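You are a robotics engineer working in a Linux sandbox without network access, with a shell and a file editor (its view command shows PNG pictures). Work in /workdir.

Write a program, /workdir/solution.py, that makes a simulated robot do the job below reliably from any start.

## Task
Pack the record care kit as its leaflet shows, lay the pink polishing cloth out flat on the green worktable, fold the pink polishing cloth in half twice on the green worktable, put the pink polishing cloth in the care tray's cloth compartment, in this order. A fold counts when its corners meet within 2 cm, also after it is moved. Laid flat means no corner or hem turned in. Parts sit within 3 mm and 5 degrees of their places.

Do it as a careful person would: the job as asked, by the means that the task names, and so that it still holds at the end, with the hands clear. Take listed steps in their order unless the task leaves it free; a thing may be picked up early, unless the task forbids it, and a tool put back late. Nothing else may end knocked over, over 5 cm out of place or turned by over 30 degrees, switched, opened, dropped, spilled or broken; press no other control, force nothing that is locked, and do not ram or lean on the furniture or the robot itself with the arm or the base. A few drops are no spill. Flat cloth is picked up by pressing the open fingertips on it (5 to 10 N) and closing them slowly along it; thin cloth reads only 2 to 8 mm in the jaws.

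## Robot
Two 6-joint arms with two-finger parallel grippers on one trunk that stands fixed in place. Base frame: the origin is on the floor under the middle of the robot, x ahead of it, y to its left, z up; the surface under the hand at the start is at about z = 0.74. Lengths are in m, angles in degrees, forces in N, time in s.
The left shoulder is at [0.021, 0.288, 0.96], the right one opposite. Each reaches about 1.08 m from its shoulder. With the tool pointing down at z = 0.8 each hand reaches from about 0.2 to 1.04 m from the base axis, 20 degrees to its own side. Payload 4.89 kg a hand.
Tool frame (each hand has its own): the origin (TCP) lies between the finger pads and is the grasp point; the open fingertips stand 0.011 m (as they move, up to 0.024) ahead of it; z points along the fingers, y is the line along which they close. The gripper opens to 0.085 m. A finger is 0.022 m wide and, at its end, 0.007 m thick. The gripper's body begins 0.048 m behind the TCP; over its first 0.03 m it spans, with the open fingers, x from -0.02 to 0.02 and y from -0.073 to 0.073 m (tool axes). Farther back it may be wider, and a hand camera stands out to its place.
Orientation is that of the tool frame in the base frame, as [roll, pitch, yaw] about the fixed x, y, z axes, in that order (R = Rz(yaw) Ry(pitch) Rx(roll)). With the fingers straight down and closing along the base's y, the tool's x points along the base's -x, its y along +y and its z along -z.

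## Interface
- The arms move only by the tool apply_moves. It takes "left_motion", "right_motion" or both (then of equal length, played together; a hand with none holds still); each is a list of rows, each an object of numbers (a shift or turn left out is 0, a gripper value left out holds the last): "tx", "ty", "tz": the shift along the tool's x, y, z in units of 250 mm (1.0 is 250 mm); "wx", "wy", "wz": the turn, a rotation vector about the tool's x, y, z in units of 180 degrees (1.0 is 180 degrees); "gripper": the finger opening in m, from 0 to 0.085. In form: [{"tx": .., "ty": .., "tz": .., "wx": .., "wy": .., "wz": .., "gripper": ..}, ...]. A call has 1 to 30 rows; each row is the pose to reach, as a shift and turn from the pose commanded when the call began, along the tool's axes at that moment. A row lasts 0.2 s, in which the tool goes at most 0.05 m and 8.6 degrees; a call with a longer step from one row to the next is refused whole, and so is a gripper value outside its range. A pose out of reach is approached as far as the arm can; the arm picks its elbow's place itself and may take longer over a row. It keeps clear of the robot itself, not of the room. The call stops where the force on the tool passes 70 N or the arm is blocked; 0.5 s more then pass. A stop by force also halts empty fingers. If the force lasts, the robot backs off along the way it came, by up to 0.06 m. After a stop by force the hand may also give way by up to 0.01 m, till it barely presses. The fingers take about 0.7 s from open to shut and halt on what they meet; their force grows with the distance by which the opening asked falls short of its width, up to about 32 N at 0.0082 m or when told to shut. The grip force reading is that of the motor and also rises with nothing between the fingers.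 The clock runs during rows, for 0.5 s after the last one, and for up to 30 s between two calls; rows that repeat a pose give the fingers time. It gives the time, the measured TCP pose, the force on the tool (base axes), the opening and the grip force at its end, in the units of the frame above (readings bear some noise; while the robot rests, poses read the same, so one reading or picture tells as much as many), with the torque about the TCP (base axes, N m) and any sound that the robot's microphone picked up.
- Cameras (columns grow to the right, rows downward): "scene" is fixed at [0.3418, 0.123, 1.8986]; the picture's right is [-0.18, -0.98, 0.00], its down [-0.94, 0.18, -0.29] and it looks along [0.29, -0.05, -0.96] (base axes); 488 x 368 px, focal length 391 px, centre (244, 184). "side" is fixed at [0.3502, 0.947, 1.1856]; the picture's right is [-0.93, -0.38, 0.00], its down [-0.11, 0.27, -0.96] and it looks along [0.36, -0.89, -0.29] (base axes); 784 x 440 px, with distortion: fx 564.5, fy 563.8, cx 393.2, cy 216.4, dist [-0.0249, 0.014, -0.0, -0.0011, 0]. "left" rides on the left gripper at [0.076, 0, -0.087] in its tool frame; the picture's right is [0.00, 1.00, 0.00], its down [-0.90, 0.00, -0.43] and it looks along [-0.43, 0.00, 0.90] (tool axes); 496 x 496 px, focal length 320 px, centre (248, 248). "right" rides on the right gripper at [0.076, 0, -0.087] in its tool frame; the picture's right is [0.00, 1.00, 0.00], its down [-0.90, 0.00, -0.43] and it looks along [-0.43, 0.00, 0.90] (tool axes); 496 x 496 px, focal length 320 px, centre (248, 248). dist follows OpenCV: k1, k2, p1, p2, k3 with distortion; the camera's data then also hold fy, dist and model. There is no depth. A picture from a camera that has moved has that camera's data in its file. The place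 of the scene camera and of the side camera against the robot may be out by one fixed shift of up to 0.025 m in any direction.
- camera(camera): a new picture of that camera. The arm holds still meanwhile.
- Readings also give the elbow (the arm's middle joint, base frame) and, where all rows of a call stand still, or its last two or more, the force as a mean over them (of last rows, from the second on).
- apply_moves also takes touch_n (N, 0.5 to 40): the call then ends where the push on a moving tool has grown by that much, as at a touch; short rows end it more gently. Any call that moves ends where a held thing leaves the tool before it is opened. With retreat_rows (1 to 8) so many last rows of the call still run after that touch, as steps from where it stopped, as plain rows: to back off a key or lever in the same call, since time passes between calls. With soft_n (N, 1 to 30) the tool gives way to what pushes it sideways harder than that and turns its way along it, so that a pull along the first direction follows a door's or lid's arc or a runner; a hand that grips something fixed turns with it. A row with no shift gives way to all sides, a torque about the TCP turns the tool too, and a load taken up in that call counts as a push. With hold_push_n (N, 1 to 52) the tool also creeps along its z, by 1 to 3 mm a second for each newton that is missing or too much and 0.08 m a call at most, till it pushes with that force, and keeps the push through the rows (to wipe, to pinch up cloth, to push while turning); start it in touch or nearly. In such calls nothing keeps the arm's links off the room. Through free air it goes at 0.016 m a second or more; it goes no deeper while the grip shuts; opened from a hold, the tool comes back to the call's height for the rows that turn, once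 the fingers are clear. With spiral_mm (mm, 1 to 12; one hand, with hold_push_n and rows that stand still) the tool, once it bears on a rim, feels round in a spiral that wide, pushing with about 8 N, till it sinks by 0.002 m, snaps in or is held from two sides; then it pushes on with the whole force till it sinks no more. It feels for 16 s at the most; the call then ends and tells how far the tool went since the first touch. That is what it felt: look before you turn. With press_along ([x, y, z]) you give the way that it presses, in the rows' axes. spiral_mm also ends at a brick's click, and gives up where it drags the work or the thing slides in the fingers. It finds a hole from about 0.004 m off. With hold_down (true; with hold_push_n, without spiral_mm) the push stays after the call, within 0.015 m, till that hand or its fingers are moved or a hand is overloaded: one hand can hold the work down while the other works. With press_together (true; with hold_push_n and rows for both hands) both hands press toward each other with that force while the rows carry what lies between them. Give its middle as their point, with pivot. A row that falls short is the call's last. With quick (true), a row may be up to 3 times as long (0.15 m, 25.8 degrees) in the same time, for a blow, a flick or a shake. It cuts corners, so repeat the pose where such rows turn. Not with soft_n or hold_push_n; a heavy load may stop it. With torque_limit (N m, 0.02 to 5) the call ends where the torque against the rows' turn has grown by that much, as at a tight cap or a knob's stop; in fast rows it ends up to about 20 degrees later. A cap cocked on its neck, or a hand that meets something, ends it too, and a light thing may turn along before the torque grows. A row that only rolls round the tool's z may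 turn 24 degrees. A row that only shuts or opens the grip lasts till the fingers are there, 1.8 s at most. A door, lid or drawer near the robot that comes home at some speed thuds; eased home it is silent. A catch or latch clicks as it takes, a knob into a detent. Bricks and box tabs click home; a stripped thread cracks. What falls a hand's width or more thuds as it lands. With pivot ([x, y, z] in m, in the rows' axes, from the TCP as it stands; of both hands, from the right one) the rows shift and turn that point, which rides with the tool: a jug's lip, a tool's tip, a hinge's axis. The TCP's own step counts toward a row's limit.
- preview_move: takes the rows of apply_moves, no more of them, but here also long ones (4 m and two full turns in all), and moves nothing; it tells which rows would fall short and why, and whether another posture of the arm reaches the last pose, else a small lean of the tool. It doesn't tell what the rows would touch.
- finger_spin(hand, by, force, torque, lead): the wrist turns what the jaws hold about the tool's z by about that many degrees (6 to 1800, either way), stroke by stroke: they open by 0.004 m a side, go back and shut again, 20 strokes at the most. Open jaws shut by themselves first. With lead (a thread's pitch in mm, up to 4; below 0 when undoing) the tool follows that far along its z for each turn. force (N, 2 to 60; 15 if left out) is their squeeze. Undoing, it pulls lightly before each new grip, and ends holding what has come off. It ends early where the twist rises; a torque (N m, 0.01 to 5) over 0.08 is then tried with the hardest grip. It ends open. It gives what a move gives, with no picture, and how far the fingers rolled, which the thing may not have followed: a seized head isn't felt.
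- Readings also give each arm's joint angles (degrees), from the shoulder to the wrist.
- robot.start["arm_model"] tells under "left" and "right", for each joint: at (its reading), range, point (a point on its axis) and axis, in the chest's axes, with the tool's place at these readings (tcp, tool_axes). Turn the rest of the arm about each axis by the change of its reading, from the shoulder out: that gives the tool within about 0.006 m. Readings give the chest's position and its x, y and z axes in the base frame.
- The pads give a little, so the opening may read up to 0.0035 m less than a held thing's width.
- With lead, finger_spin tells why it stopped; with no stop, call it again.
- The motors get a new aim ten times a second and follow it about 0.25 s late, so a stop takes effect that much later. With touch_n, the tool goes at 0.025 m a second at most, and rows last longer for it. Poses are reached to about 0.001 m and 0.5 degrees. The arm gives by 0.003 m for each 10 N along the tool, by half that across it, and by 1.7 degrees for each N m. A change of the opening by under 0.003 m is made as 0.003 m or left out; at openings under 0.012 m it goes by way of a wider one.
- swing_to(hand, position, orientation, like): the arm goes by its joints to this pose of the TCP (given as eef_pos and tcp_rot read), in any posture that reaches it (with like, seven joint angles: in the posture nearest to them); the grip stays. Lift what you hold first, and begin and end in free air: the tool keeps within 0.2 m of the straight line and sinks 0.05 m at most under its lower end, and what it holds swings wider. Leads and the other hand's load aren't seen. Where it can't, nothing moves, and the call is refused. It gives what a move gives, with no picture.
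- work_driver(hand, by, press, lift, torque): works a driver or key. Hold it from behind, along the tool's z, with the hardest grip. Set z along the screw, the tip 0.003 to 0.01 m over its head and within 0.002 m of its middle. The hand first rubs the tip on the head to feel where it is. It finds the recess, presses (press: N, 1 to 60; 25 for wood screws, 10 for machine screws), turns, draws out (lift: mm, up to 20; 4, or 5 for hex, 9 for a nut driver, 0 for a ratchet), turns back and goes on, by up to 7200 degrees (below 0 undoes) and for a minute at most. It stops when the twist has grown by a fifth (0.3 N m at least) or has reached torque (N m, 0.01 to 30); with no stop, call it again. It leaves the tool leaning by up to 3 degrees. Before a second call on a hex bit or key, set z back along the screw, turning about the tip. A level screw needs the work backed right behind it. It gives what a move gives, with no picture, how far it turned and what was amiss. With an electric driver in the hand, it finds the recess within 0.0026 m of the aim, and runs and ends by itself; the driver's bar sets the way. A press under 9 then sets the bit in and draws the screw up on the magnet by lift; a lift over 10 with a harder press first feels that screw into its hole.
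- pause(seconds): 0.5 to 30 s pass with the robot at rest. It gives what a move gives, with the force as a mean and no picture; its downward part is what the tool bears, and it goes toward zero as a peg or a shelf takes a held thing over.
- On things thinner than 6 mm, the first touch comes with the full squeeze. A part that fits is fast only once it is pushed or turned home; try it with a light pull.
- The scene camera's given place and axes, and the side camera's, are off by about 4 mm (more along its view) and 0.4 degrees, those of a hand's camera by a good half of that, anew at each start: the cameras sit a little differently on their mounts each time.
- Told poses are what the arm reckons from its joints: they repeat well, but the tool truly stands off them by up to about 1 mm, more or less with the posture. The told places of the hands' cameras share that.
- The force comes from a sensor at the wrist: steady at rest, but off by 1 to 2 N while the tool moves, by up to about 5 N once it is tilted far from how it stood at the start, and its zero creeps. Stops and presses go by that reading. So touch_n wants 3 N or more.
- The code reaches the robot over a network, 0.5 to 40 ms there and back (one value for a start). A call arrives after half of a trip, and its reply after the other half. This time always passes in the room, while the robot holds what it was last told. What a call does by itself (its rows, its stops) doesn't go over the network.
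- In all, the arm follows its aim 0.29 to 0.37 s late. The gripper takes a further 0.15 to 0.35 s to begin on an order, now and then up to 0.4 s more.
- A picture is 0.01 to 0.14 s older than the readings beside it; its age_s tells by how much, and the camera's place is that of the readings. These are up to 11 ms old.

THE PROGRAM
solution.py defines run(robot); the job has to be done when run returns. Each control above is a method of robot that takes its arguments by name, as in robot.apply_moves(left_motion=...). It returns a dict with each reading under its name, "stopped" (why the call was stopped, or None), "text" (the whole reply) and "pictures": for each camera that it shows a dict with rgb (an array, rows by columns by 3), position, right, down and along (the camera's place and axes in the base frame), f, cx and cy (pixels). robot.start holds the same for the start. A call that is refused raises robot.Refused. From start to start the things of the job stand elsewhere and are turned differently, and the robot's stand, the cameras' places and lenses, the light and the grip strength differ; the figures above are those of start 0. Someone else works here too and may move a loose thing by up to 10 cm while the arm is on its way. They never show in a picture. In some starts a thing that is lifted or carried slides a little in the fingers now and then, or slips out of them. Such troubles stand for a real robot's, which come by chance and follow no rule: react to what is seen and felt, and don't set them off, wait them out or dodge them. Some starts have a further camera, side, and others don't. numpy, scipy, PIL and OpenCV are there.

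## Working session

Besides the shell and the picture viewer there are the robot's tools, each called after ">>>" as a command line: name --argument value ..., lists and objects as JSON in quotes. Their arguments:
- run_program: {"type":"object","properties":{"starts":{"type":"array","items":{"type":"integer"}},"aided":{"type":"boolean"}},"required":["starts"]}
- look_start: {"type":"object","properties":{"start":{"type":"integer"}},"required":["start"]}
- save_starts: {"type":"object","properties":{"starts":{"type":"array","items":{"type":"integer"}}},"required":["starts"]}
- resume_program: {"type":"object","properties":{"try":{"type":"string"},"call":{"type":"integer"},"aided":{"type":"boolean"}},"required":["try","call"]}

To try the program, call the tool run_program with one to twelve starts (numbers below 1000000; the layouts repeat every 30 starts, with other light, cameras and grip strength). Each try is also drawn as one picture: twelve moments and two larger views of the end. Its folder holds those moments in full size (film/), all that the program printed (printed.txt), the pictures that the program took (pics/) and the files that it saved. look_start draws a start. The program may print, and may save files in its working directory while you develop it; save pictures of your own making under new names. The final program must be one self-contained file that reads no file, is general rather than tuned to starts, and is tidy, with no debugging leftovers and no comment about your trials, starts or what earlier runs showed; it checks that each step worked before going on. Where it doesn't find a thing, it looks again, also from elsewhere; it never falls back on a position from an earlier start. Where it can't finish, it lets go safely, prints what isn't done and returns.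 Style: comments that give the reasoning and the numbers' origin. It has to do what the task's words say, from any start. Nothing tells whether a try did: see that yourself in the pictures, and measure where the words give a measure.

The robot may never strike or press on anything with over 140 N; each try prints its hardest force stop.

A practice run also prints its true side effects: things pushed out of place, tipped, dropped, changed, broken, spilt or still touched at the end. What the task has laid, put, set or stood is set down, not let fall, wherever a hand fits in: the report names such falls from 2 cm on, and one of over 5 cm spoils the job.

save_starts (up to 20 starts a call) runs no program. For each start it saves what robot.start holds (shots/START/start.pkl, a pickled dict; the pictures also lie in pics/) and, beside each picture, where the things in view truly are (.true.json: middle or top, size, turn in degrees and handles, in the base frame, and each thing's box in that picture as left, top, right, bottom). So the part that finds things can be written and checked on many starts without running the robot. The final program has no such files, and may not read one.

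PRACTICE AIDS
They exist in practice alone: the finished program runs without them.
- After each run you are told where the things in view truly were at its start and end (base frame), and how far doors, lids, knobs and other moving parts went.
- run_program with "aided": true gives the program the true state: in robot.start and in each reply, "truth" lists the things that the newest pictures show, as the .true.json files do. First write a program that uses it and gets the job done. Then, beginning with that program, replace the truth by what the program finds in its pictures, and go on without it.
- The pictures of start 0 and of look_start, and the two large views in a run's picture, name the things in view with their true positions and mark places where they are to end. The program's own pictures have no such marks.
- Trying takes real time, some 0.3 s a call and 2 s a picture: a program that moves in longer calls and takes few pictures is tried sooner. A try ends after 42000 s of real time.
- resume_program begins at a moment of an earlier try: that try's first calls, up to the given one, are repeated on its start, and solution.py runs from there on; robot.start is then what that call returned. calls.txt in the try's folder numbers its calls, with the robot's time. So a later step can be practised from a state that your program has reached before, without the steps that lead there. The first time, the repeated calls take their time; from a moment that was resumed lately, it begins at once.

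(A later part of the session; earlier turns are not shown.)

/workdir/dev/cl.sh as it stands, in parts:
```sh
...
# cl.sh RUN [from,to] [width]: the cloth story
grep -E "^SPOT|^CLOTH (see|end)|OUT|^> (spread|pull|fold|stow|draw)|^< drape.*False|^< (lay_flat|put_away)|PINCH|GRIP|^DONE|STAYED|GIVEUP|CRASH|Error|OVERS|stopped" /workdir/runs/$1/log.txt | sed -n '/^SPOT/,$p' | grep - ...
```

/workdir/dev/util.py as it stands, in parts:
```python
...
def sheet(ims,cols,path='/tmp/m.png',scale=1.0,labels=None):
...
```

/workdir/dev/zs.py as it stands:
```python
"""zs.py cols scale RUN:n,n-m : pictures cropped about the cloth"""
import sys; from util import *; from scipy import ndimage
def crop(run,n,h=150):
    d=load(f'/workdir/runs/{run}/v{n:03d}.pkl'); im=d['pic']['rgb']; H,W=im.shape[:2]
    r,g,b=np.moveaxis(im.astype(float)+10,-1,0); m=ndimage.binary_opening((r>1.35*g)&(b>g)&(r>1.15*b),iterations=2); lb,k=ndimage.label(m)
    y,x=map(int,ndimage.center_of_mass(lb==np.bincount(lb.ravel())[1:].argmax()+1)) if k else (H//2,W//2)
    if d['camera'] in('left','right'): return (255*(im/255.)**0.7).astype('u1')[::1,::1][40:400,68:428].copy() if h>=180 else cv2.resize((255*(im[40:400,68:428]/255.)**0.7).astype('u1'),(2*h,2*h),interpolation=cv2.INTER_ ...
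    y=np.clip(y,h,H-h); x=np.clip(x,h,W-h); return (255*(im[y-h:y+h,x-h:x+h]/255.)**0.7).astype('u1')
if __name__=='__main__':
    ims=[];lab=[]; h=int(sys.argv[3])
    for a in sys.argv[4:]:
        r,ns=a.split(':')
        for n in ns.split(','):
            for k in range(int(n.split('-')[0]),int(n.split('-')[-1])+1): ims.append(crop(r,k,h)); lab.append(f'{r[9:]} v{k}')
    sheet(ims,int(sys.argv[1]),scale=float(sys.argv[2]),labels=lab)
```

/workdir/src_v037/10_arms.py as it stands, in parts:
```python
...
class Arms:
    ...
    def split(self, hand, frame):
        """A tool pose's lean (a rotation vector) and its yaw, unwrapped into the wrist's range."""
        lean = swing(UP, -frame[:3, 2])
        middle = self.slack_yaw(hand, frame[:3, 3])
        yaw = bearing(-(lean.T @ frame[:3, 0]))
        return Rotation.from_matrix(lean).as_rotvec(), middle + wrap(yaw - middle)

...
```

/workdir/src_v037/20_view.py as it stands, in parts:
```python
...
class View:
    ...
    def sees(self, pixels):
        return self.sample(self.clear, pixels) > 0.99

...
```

```bash
cd /workdir; grep -v "pic v" runs/038_start8/log.txt | sed -E "s/real [0-9]+\///; s/ the commanded pose.*//" | cut -c1-230
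```

```text
 [1] apply 2 {'quick': True} 2 t 325.2  ('r', [0.5606, 0.1597, 1.0385], [179.7, -11.9, 65.5], [0.2, -0.2, 0.1], 0.0848)
CLOTH see 472,353,1 720,333,1 704,82,5 451,96,1 open 0.98 top 10 d 249 252 253 258 x 357 359
  OUT sides [250. 257. 251. 250.] span 253 257 area 0.971 True 471,353:0.74*0 720,334:0.66*1 451,98:0.64*3 700,86:0.36*2
> fold_once 
 [3] apply 12 {'quick': True} 10 t 328.3  ('l', [0.5951, 0.4121, 0.9232], [179.8, 0.0, -94.2], [-0.2, 1.5, 0.1], 0.0216) ('r', [0.5772, 0.0194, 0.9226], [-179.9, 0.0, -94.0], [-0.1, 0.2, 0.5], 0.0848)
 [4] apply 3 {'quick': True} 14 t 330.3  ('l', [0.595, 0.3325, 0.8929], [179.8, 0.0, -94.2], [0.0, 0.9, 0.4], 0.0356) ('r', [0.5767, 0.0995, 0.8931], [-179.8, -0.1, -94.0], [-0.3, -0.4, 0.1], 0.036)
 [5] apply 5  18 t 332.0  ('l', [0.5942, 0.3324, 0.7933], [-179.7, -0.3, -93.8], [-0.9, 0.9, 0.8], 0.0356) ('r', [0.5771, 0.0995, 0.7925], [179.7, 0.0, -94.4], [-0.1, 0.1, 0.6], 0.036)
 [6] apply 4  24 t 333.5  ('l', [0.5944, 0.332, 0.7651], [-179.9, 0.2, -94.3], [-0.2, 1.0, 1.7], 0.0356) ('r', [0.5769, 0.0996, 0.7649], [179.7, 0.0, -94.4], [-0.2, 0.0, 1.3], 0.036)
 [7] apply 8 {'hold_push_n': 7.0} 114 t 341.4  ('l', [0.5947, 0.3323, 0.766], [-179.8, 0.1, -94.3], [-1.4, 0.6, 8.4], 0.0029) ('r', [0.5781, 0.1001, 0.7658], [180.0, 0.3, -94.4], [1.3, -0.2, 6.0], 0.0023)
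 [8] apply 2  129 t 342.4  ('l', [0.5943, 0.3325, 0.7733], [-179.9, 0.0, -94.3], [0.0, 1.1, 0.4], 0.0029) ('r', [0.577, 0.0997, 0.772], [179.8, 0.2, -94.4], [0.0, -0.1, 0.0], 0.0023)
  PINCH l 594,332 g36 lean0 -> 2.9; r 577,99 g36 lean0 -> 2.3;
< take  -> True
 [9] apply 21  183 t 347.3  ('l', [0.6665, 0.3271, 0.8978], [-179.7, 0.0, -164.7], [-0.5, 1.6, 0.4], 0.0029) ('r', [0.4403, 0.2658, 0.8969], [-179.9, -0.1, -164.6], [-0.3, -0.2, 0.3], 0.0023)
CLOTH hanging 677,336,22 676,321,22 431,252,22 431,261,20 open 0.11 top 148 d 15 255 9 257 x 260 252
  GRIP l:1/113 r:2/113 234 [ 0.2588 -0.9659]
 [11] apply 12  224 t 350.5  ('l', [0.7107, 0.1606, 0.7656], [149.8, 0.0, -164.8], [-0.3, 1.4, 2.0], 0.0029) ('r', [0.4847, 0.0994, 0.7662], [150.2, 0.1, -164.7], [1.7, -0.4, -0.7], 0.0023)
< drape (left,right),[ 0.259 -0.966],0.115,0.045 -> True
CLOTH before 691,283,3 689,282,1 441,216,1 442,217,2 open 0.5 top 18 d 3 257 2 258 x 259 255
CLOTH letgo 691,283,3 689,282,1 441,216,1 442,217,2 open 0.5 top 18 d 3 257 2 258 x 259 255
 [16] apply 1  243 t 351.9  ('l', [0.7106, 0.161, 0.7667], [149.8, 0.0, -164.8], [-1.0, 1.0, 3.6], 0.022) ('r', [0.485, 0.0994, 0.7668], [150.2, 0.0, -164.6], [1.1, 0.0, 2.1], 0.0223)
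 [17] apply 3  249 t 353.2  ('l', [0.7175, 0.1371, 0.8092], [149.9, 0.0, -164.9], [0.2, 1.6, 0.1], 0.022) ('r', [0.4914, 0.0749, 0.8092], [150.2, 0.1, -164.7], [1.4, -0.5, -0.9], 0.0223)
CLOTH after 691,283,3 689,282,1 441,216,1 442,217,2 open 0.52 top 12 d 3 257 2 258 x 259 255
< fold_once  -> True
 [19] apply 2  253 t 354.4  ('l', [0.7173, 0.1369, 0.8895], [149.9, 0.0, -164.9], [-0.7, 0.9, 0.7], 0.022) ('r', [0.4916, 0.0754, 0.8897], [150.3, 0.1, -164.7], [1.1, -0.1, -1.1], 0.0223)
 [20] apply 9 {'quick': True} 258 t 356.9  ('l', [0.4201, 0.6191, 1.0199], [-179.9, 0.1, 180.0], [0.5, 0.1, 0.0], 0.022)
 [21] apply 9 {'quick': True} 263 t 359.4  ('r', [0.5611, 0.16, 1.0395], [179.9, -11.8, 64.8], [0.4, -0.2, -0.6], 0.0851)
CLOTH see 691,283,3 689,282,1 441,216,1 442,217,2 open 0.52 top 12 d 3 257 2 258 x 259 255
  OUT sides [128. 259. 127. 258.] span 260 133 area 0.514 True 690,285:0.60*0 439,217:0.51*2 472,94:0.49- 722,161:0.40-
FOLDED True
> fold_twice 
 [23] apply 8 {'quick': True} 268 t 361.8  ('r', [0.45, -0.2999, 1.0183], [179.7, 0.0, -180.0], [-0.2, -0.2, -0.2], 0.0851)
 [24] apply 7 {'quick': True} 272 t 363.9  ('l', [0.4511, 0.211, 0.8885], [180.0, -0.3, 150.0], [-0.3, 1.6, 0.5], 0.0599)
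 [25] apply 5  275 t 365.6  ('l', [0.4513, 0.2117, 0.7884], [-179.9, -0.2, 150.0], [-0.1, 1.5, 0.8], 0.0599)
 [26] apply 4  280 t 367.1  ('l', [0.4513, 0.2105, 0.7609], [180.0, -0.2, 150.0], [-0.1, 0.5, 1.1], 0.0596)
 [27] apply 8 {'hold_push_n': 7.0} 331 t 375.0  ('l', [0.4512, 0.2108, 0.7645], [179.9, 0.0, 150.0], [-0.7, 0.9, 6.5], 0.0023)
 [28] apply 2  339 t 376.1  ('l', [0.4513, 0.2107, 0.772], [179.9, 0.0, 150.0], [0.1, 0.5, -0.2], 0.0023)
  PINCH l 451,211 g60 lean0 -> 2.3;
< take  -> True
 [29] apply 4  350 t 377.5  ('l', [0.4481, 0.2223, 0.7747], [-159.7, 19.5, 153.4], [-0.3, 0.5, 0.1], 0.0023)
 [30] apply 7 {'quick': True} 366 t 379.6  ('r', [0.4789, 0.1061, 0.8879], [179.9, 0.0, -119.8], [-0.4, -0.4, 0.4], 0.0605)
 [31] apply 5  377 t 381.3  ('r', [0.4791, 0.1062, 0.7884], [179.9, 0.0, -119.8], [-0.1, 0.3, 0.1], 0.0605)
 [32] apply 4  386 t 382.8  ('r', [0.4794, 0.1053, 0.7606], [179.9, 0.0, -119.8], [-0.2, -0.2, 0.4], 0.0605)
 [33] apply 8 {'hold_push_n': 7.0} 401 t 385.1 stopped in row 4 (right hand): the held thing left the tool;
 [34] apply 8 {'hold_push_n': 7.0} 417 t 387.4 stopped in row 5 (right hand): the held thing left the tool;
 [35] apply 8 {'hold_push_n': 7.0} 471 t 395.3  ('r', [0.4799, 0.1061, 0.7639], [-180.0, 0.0, -119.8], [-0.3, -0.1, 6.5], 0.0)
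 [36] apply 2  479 t 396.4  ('r', [0.4798, 0.1063, 0.7718], [-180.0, 0.0, -119.8], [-0.2, 0.3, 0.0], 0.0)
  PINCH r 479,106 g60 lean0 -> 0.0;
 [37] apply 3  488 t 397.6  ('r', [0.4814, 0.1103, 0.786], [-180.0, 0.0, -119.8], [-0.1, -0.3, 0.2], 0.0664)
 [38] apply 4  498 t 399.1  ('r', [0.481, 0.1102, 0.7587], [-180.0, 0.0, -119.8], [0.0, 0.0, 0.6], 0.0664)
 [39] apply 8 {'hold_push_n': 7.0} 514 t 401.2 stopped in row 4 (right hand): the held thing left the tool;
 [40] apply 8 {'hold_push_n': 7.0} 555 t 405.7  ('r', [0.4821, 0.111, 0.7638], [-180.0, 0.0, -119.8], [-0.5, -0.5, 6.2], 0.0)
 [41] apply 2  563 t 406.8  ('r', [0.4817, 0.1105, 0.7715], [-180.0, 0.0, -119.8], [0.2, 0.1, -0.1], 0.0)
  PINCH r 481,110 g66 lean0 -> 0.0;
< take  -> False
CLOTH taken 685,284,3 682,284,1 447,214,15 450,215,21 open 0.47 top 44 d 4 246 7 246 x 248 243
CLOTH before 685,284,3 682,284,1 447,214,15 450,215,21 open 0.47 top 44 d 4 246 7 246 x 248 243
CLOTH letgo 685,284,3 682,284,1 447,214,15 450,215,21 open 0.47 top 44 d 4 246 7 246 x 248 243
 [47] apply 1  578 t 408.3  ('l', [0.4483, 0.2224, 0.7748], [-159.4, 19.7, 153.6], [0.0, 0.3, 0.2], 0.0216) ('r', [0.4817, 0.1105, 0.7716], [-180.0, 0.0, -119.8], [0.3, 0.0, 0.1], 0.022)
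 [48] apply 3  586 t 409.6  ('l', [0.4418, 0.2451, 0.8191], [-159.4, 19.8, 153.6], [-0.2, -0.6, 0.2], 0.0216) ('r', [0.4822, 0.1106, 0.8214], [-180.0, 0.0, -119.8], [-0.1, -0.3, -0.1], 0.022)
CLOTH after 685,284,3 682,284,1 437,213,1 440,218,2 open 0.51 top 15 d 4 255 6 254 x 258 251
< fold_twice  -> False
 [50] apply 2  589 t 410.8  ('l', [0.4416, 0.2451, 0.8892], [-159.4, 19.7, 153.6], [0.2, 0.5, -0.1], 0.0216) ('r', [0.4817, 0.1106, 0.89], [-180.0, 0.0, -119.8], [0.2, 0.5, -0.4], 0.022)
 [51] apply 7 {'quick': True} 594 t 412.9  ('l', [0.4206, 0.6197, 1.0199], [-179.7, -0.1, 179.9], [0.5, 0.2, 0.9], 0.0216)
 [52] apply 5 {'quick': True} 598 t 414.6  ('r', [0.6281, 0.1891, 0.9385], [-180.0, -12.1, 179.9], [-0.3, 0.1, 0.2], 0.0851)
CLOTH see 685,284,3 682,284,1 437,213,1 440,218,2 open 0.51 top 15 d 4 255 6 254 x 258 251
  OUT sides [126. 254. 120. 260.] span 260 131 area 0.500 True 464,101:0.69- 684,285:0.61*0 437,215:0.60*2 717,162:0.59-
FOLDED False
> stow 
 [54] apply 9 {'quick': True} 603 t 417.1  ('r', [0.4502, -0.2994, 1.0194], [179.9, 0.0, -180.0], [-0.2, -0.2, 0.4], 0.0851)
 [55] apply 7 {'quick': True} 608 t 419.2  ('l', [0.4502, 0.2124, 0.8881], [180.0, 0.1, 149.6], [-0.5, 1.4, 0.6], 0.0605)
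 [56] apply 5  611 t 420.9  ('l', [0.4496, 0.2118, 0.7882], [179.9, 0.0, 149.6], [0.1, 0.6, 0.7], 0.0605)
 [57] apply 4  616 t 422.4  ('l', [0.4503, 0.2119, 0.7603], [179.9, 0.0, 149.6], [0.1, 0.6, 0.4], 0.0605)
 [58] apply 8 {'hold_push_n': 7.0} 739 t 435.7  ('l', [0.4501, 0.2119, 0.7643], [179.9, 0.1, 149.5], [-0.5, 0.7, 6.7], 0.0029)
 [59] apply 2  751 t 436.8  ('l', [0.45, 0.2121, 0.7713], [179.9, 0.1, 149.5], [-0.8, 0.9, -0.6], 0.0029)
  PINCH l 450,212 g60 lean0 -> 2.9;
< take  -> True
 [60] apply 4  768 t 438.2  ('l', [0.4471, 0.2229, 0.7751], [-159.4, 19.1, 152.9], [0.4, 0.1, 0.1], 0.0029)
 [61] apply 7 {'quick': True} 791 t 440.3  ('r', [0.4716, 0.1126, 0.8879], [-179.7, -0.1, -120.5], [-0.6, 0.2, 0.2], 0.0605)
 [62] apply 5  813 t 442.0  ('r', [0.4722, 0.1129, 0.7888], [179.8, 0.1, -120.6], [-0.5, -0.1, 0.4], 0.0605)
 [63] apply 4  830 t 443.5  ('r', [0.4722, 0.113, 0.7606], [179.8, 0.1, -120.6], [-0.3, 0.3, 0.4], 0.0605)
 [64] apply 8 {'hold_push_n': 7.0} 865 t 446.0 stopped in row 5 (right hand): the held thing left the tool;
 [65] apply 8 {'hold_push_n': 7.0} 909 t 449.2  ('r', [0.4721, 0.1141, 0.7641], [-180.0, 0.0, -120.5], [-1.6, -1.0, 8.5], 0.0016)
 [66] apply 2  924 t 450.3  ('r', [0.4722, 0.1139, 0.771], [-180.0, 0.0, -120.5], [-0.5, 0.0, -0.2], 0.0016)
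  PINCH r 472,113 g60 lean0 -> 1.6;
< take  -> True
 [67] apply 2  938 t 451.4  ('r', [0.4739, 0.1081, 0.7768], [170.0, 10.0, -121.4], [1.0, 0.2, -0.2], 0.0016)
CLOTH taken 672,287,3 668,286,1 443,217,15 448,221,30 open 0.44 top 51 d 5 236 16 235 x 240 231
 [69] apply 26  1000 t 456.2 stopped in row 21 (right hand): the held thing left the tool;
CLOTH before 617,57,2 613,36,1 640,-20,191 646,-21,207 open 0.2 top 225 d 21 200 17 221 x 205 216
CLOTH letgo 617,58,3 613,36,1 640,-20,191 646,-21,207 open 0.2 top 225 d 22 200 17 221 x 205 216
 [74] apply 7  1031 t 458.5  ('l', [0.6468, -0.0197, 0.7933], [-169.6, 10.0, 136.0], [0.0, 1.5, 0.7], 0.0029)
 [75] apply 1  1047 t 460.0  ('l', [0.6462, -0.02, 0.7938], [-169.5, 10.0, 136.0], [-2.5, 0.6, 0.6], 0.0216) ('r', [0.6468, -0.134, 0.9514], [170.0, 10.1, -135.8], [0.1, 0.3, -0.1], 0.022)
 [76] apply 3  1061 t 461.3  ('l', [0.6468, -0.0075, 0.8414], [-169.6, 10.1, 136.0], [-0.2, 0.3, 0.5], 0.0216) ('r', [0.6468, -0.1459, 0.9998], [170.0, 10.1, -135.8], [0.3, 0.1, -0.3], 0.022)
CLOTH after 634,44,8 631,31,7 654,-27,16 634,-20,41 open 0.26 top 64 d 13 63 33 72 x 74 61
< stow  -> False
 [78] apply 2  1067 t 462.4  ('l', [0.6465, -0.0074, 0.8898], [-169.6, 10.0, 136.0], [0.1, 1.4, 0.1], 0.0216)
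 [79] apply 11 {'quick': True} 1076 t 465.4  ('l', [0.4206, 0.6194, 1.0215], [179.8, -0.1, 179.9], [-0.3, 0.3, 0.1], 0.0216)
 [80] apply 4 {'quick': True} 1079 t 466.9  ('r', [0.6242, -0.0777, 0.9392], [-179.9, -11.9, 180.0], [-0.3, 0.1, 0.0], 0.0848)
 [82] apply 4 {'quick': True} 1085 t 468.5  ('r', [0.7311, -0.0285, 1.0397], [-180.0, -11.9, -179.9], [-0.3, 0.0, 0.4], 0.0848)
CLOTH see 634,44,8 631,31,7 654,-27,16 633,-20,41 open 0.26 top 64 d 13 63 33 72 x 74 61
  OUT sides [103. 165.  76. 139.] span 116 190 area 0.237 True 740,30:0.72- 631,31:0.42*1 633,-122:0.35- 675,67:0.28- 629,-16:0.21*3
DONE
CLOTH end 634,44,8 631,31,7 654,-27,16 633,-20,41 open 0.26 top 64 d 13 63 33 72 x 74 61
```

```bash
cd /workdir; grep "pic v" runs/038_start8/log.txt | awk '{printf "%s %s; ",$3,$4}'
```

```text
v001 scene; v001 right; v002 scene; v003 side; v004 left; v005 right; v006 scene; v007 side; v008 right; v009 side; v010 side; v011 left; v012 right; v013 scene; v014 side; v015 right; v016 side; v017 side; v018 left; v019 right; v020 scene; v021 side; v022 right; v023 right; v024 scene; 
```

```bash
cd /workdir/dev; python zs.py 4 1.3 130 038_start8:3,7,8,9,11,12,15,16
```

```text
(no output)
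```

View /tmp/m.png

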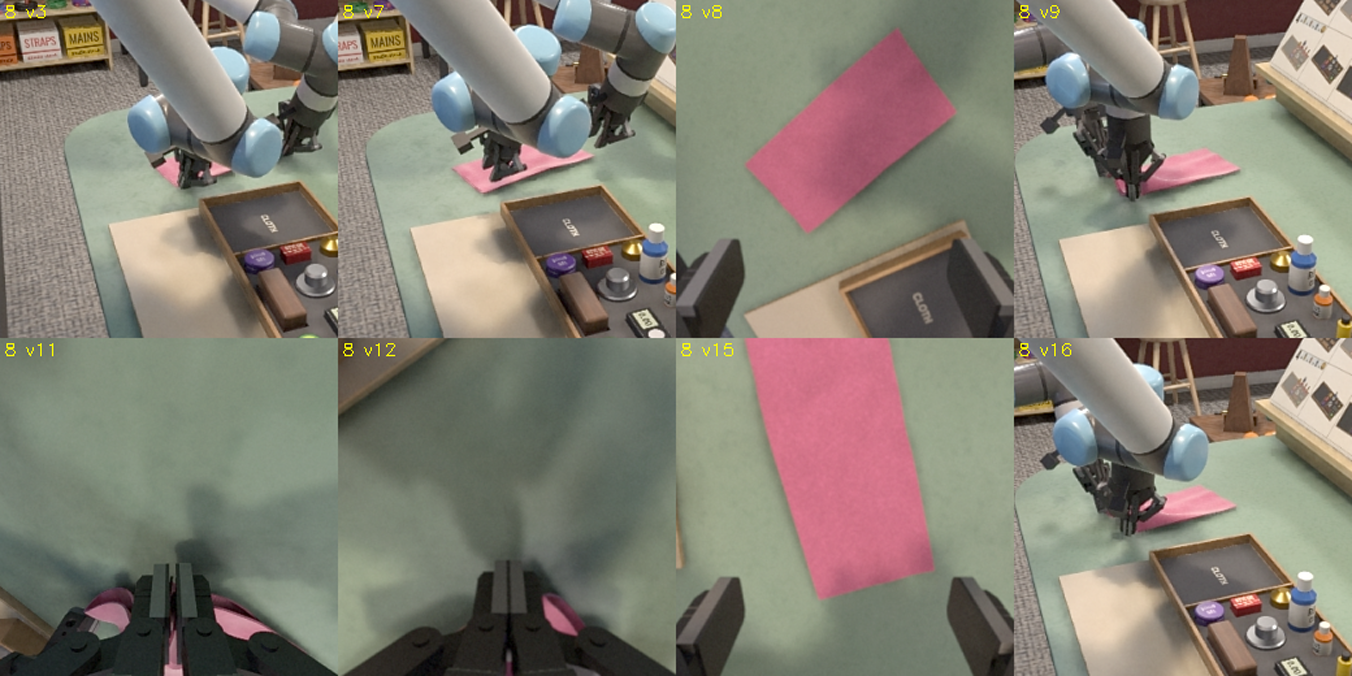

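```bash
cd /workdir; for s in 7 2; do echo == $s; sed -n '/^> stroke/,$p' runs/037_start$s/log.txt | grep -E "hold_push|^CLOTH stroke|apply [23]  " | sed -E "s/real [0-9]+\///; s/ the commanded pose.*//; s/, \[-?1[5-8][0-9.]+, [-0-9.]+, [-0-9.]+\]//g; s/CLOTH stroke//; s/'hold_push_n': //" | cut -c1-190 | head -17; done
```

```text
== 7
 [88] apply 3 {12.0, 'hold_down': True} 783 t 136.7  ('l', [0.5407, 0.3401, 0.765], [-8.3, -0.1, 29.3], 0.0)
 [89] apply 15 {3.0} 819 t 140.3  ('r', [0.7279, 0.1502, 0.7654], [-1.9, 2.0, 3.1], 0.0)
 [90] apply 2  828 t 141.4  ('l', [0.5394, 0.3401, 0.8102], [-0.2, -0.8, -0.2], 0.0) ('r', [0.7278, 0.1501, 0.8133], [-0.1, 0.2, -0.3], 0.0)
 459,416,1 713,413,7 728,170,1 481,161,1 open 0.95 top 7 d 254 244 247 256 x 365 343
 [94] apply 3 {12.0, 'hold_down': True} 845 t 144.8  ('r', [0.6363, 0.2464, 0.7653], [-1.8, -2.8, 16.2], 0.0)
 [95] apply 15 {3.0} 898 t 148.5  ('l', [0.4417, 0.4298, 0.7654], [2.7, -2.6, 4.3], 0.0)
 [96] apply 2  908 t 149.5  ('l', [0.4407, 0.4295, 0.814], [0.0, -0.5, -0.7], 0.0) ('r', [0.6354, 0.2466, 0.808], [-0.2, 0.7, -0.3], 0.0)
 455,415,1 704,422,6 729,174,1 477,164,1 open 0.93 top 8 d 249 249 252 252 x 365 344
 [100] apply 3 {12.0, 'hold_down': True} 936 t 153.5  ('r', [0.5415, 0.2444, 0.7653], [-2.9, -2.5, 15.9], 0.0)
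 [101] apply 15 {3.0} 980 t 157.2  ('l', [0.7212, 0.4353, 0.765], [-7.9, -8.5, 4.5], 0.0)
 [102] apply 2  995 t 158.2  ('l', [0.7218, 0.4359, 0.8124], [-6.0, -6.2, -1.4], 0.0) ('r', [0.5434, 0.2456, 0.8069], [5.4, 6.6, -0.4], 0.0)
 526,424,1 737,462,80 713,241,1 509,184,1 open 0.67 top 80 d 228 236 212 241 x 262 368
 [106] apply 3 {12.0, 'hold_down': True} 1026 t 161.6  ('l', [0.6316, 0.3432, 0.765], [-4.3, 1.2, 21.8], 0.0)
 [107] apply 15 {3.0} 1069 t 165.2  ('r', [0.4667, 0.1571, 0.7671], [41.3, 53.6, -0.1], 0.0)
 [108] apply 2  1082 t 166.3  ('l', [0.6181, 0.3262, 0.8077], [-36.8, -49.5, 1.4], 0.0) ('r', [0.4668, 0.1578, 0.8146], [36.5, 49.4, -2.1], 0.0)
 524,321,9 709,327,1 637,170,1 451,117,22 open 0.54 top 73 d 185 173 195 217 x 189 333
 [110] apply 2  1092 t 167.3  ('l', [0.6172, 0.3253, 0.8897], [-29.9, -40.3, -1.2], 0.0) ('r', [0.4683, 0.1598, 0.8885], [29.4, 40.2, -0.1], 0.0)
== 2
 [91] apply 3 {12.0, 'hold_down': True} 746 t 132.7  ('l', [0.5751, 0.2801, 0.7652], [-3.1, 0.4, 16.5], 0.0)
 [92] apply 15 {5.0} 786 t 136.3  ('r', [0.7617, 0.1184, 0.765], [-35.7, 26.8, 6.3], 0.0)
 [93] apply 2  796 t 137.3  ('l', [0.5859, 0.2724, 0.8077], [34.0, -24.4, 0.5], 0.0) ('r', [0.7611, 0.1184, 0.8101], [-33.1, 24.0, -0.8], 0.0)
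 600,109,1 552,324,1 751,278,1 803,71,1 open 0.51 top 51 d 220 204 213 207 x 227 356
 [96] apply 2  814 t 139.6  ('l', [0.5665, 0.2858, 0.8641], [0.0, 0.5, -0.7], 0.0) ('r', [0.692, 0.1812, 0.8646], [0.7, -0.1, -0.2], 0.0)
 541,108,1 528,343,1 750,331,1 767,135,1 open 0.71 top 43 d 235 222 197 228 x 306 317
 [101] apply 3 {12.0, 'hold_down': True} 840 t 144.7  ('r', [0.5827, 0.1852, 0.7651], [-2.1, -2.0, 12.4], 0.0)
 [102] apply 15 {5.0} 884 t 148.3  ('l', [0.754, 0.3866, 0.7649], [-4.4, -5.0, 7.6], 0.0)
 [103] apply 2  895 t 149.3  ('l', [0.7551, 0.3888, 0.8121], [0.3, -0.1, -0.3], 0.0) ('r', [0.5824, 0.185, 0.8093], [0.6, 0.0, 0.1], 0.0)
 531,105,1 528,359,2 756,393,5 783,144,2 open 0.94 top 13 d 254 231 250 255 x 365 334
 [107] apply 3 {12.0, 'hold_down': True} 912 t 152.5  ('l', [0.6694, 0.2881, 0.765], [-1.9, 0.8, 15.9], 0.0)
 [108] apply 15 {5.0} 954 t 156.2  ('r', [0.4975, 0.0833, 0.7641], [3.0, 3.2, 2.1], 0.0)
 [109] apply 2  963 t 157.3  ('l', [0.6686, 0.2873, 0.8101], [-0.1, -0.2, -0.3], 0.0) ('r', [0.4974, 0.083, 0.8129], [0.7, -0.6, 0.3], 0.0)
 533,113,1 518,357,2 762,388,5 781,137,2 open 0.93 top 11 d 244 246 252 249 x 358 343
 [111] apply 2  968 t 158.3  ('l', [0.669, 0.2877, 0.8872], [0.2, -0.1, -0.4], 0.0) ('r', [0.4977, 0.0824, 0.8894], [0.2, 1.0, -0.3], 0.0)
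```

```bash
cd /workdir/dev; cat > cq.py <<'E'
"""cq.py cols RUN#k ... : chosen 'see' results, straightened and with stretched contrast"""
import sys; from cs import *
ims=[];lab=[]
for a in sys.argv[2:]:
    run,ks=a.split('#'); S=sees(run)
    for k in ks.split(','):
        e=S[int(k)]; im=top(e,0.34,0.00105)[0]; ims.append((255*np.clip((im/255.-.1)*1.35,0,1)).astype('u1')); lab.append(f"{run[9:]}#{k} {e['open']}")
sheet(ims,int(sys.argv[1]),labels=lab)
E
python cq.py 4 037_start0#2 037_start9#2 037_start10#4 037_start13#1 037_start16#2 037_start23#2 037_start3#2 037_start4#2; for s in 0 9 10 13 16 23 3 4; do sed '/^> stroke/,$d' ../runs/037_start$s/log.txt | grep -E "^CLOTH see|GRIP" | tail -2 | tr '\n' ' ' | cut -c1-200; echo; done
```

```text
  GRIP l:1/15 r:2/5 235 [1. 0.] CLOTH see 473,336,2 714,325,1 706,82,1 470,83,1 open 0.9 top 20 d 241 243 236 253 x 345 344 

  GRIP l:1/1 r:2/6 232 [1. 0.] CLOTH see 505,287,1 718,268,1 708,18,1 492,28,1 open 0.91 top 12 d 214 250 216 259 x 337 330 

  GRIP l:3/1 r:2/14 233 [1. 0.] CLOTH see 492,286,3 483,31,1 712,23,1 714,266,3 open 0.87 top 31 d 255 229 243 223 x 343 330 

  GRIP l:0/10 r:3/4 190 [-1. -0.] CLOTH see 444,266,5 688,288,2 706,36,1 454,39,1 open 0.94 top 26 d 245 253 252 227 x 349 342 

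  GRIP l:1/15 r:0/5 233 [-1. -0.] CLOTH see 501,83,1 487,326,1 732,321,1 713,66,1 open 0.88 top 32 d 243 245 256 213 x 332 344 

  GRIP l:2/10 r:3/10 224 [1. 0.] CLOTH see 484,-50,1 470,205,1 712,219,7 700,-26,1 open 0.9 top 27 d 255 242 245 217 x 353 326 

  GRIP l:1/14 r:2/5 237 [1. 0.] CLOTH see 469,385,1 721,377,1 706,129,3 467,127,2 open 0.97 top 18 d 252 248 239 258 x 349 356 

  GRIP l:2/1 r:3/3 233 [1. 0.] CLOTH see 473,156,2 457,410,1 705,426,3 718,180,2 open 0.97 top 13 d 255 249 246 246 x 356 348 
```

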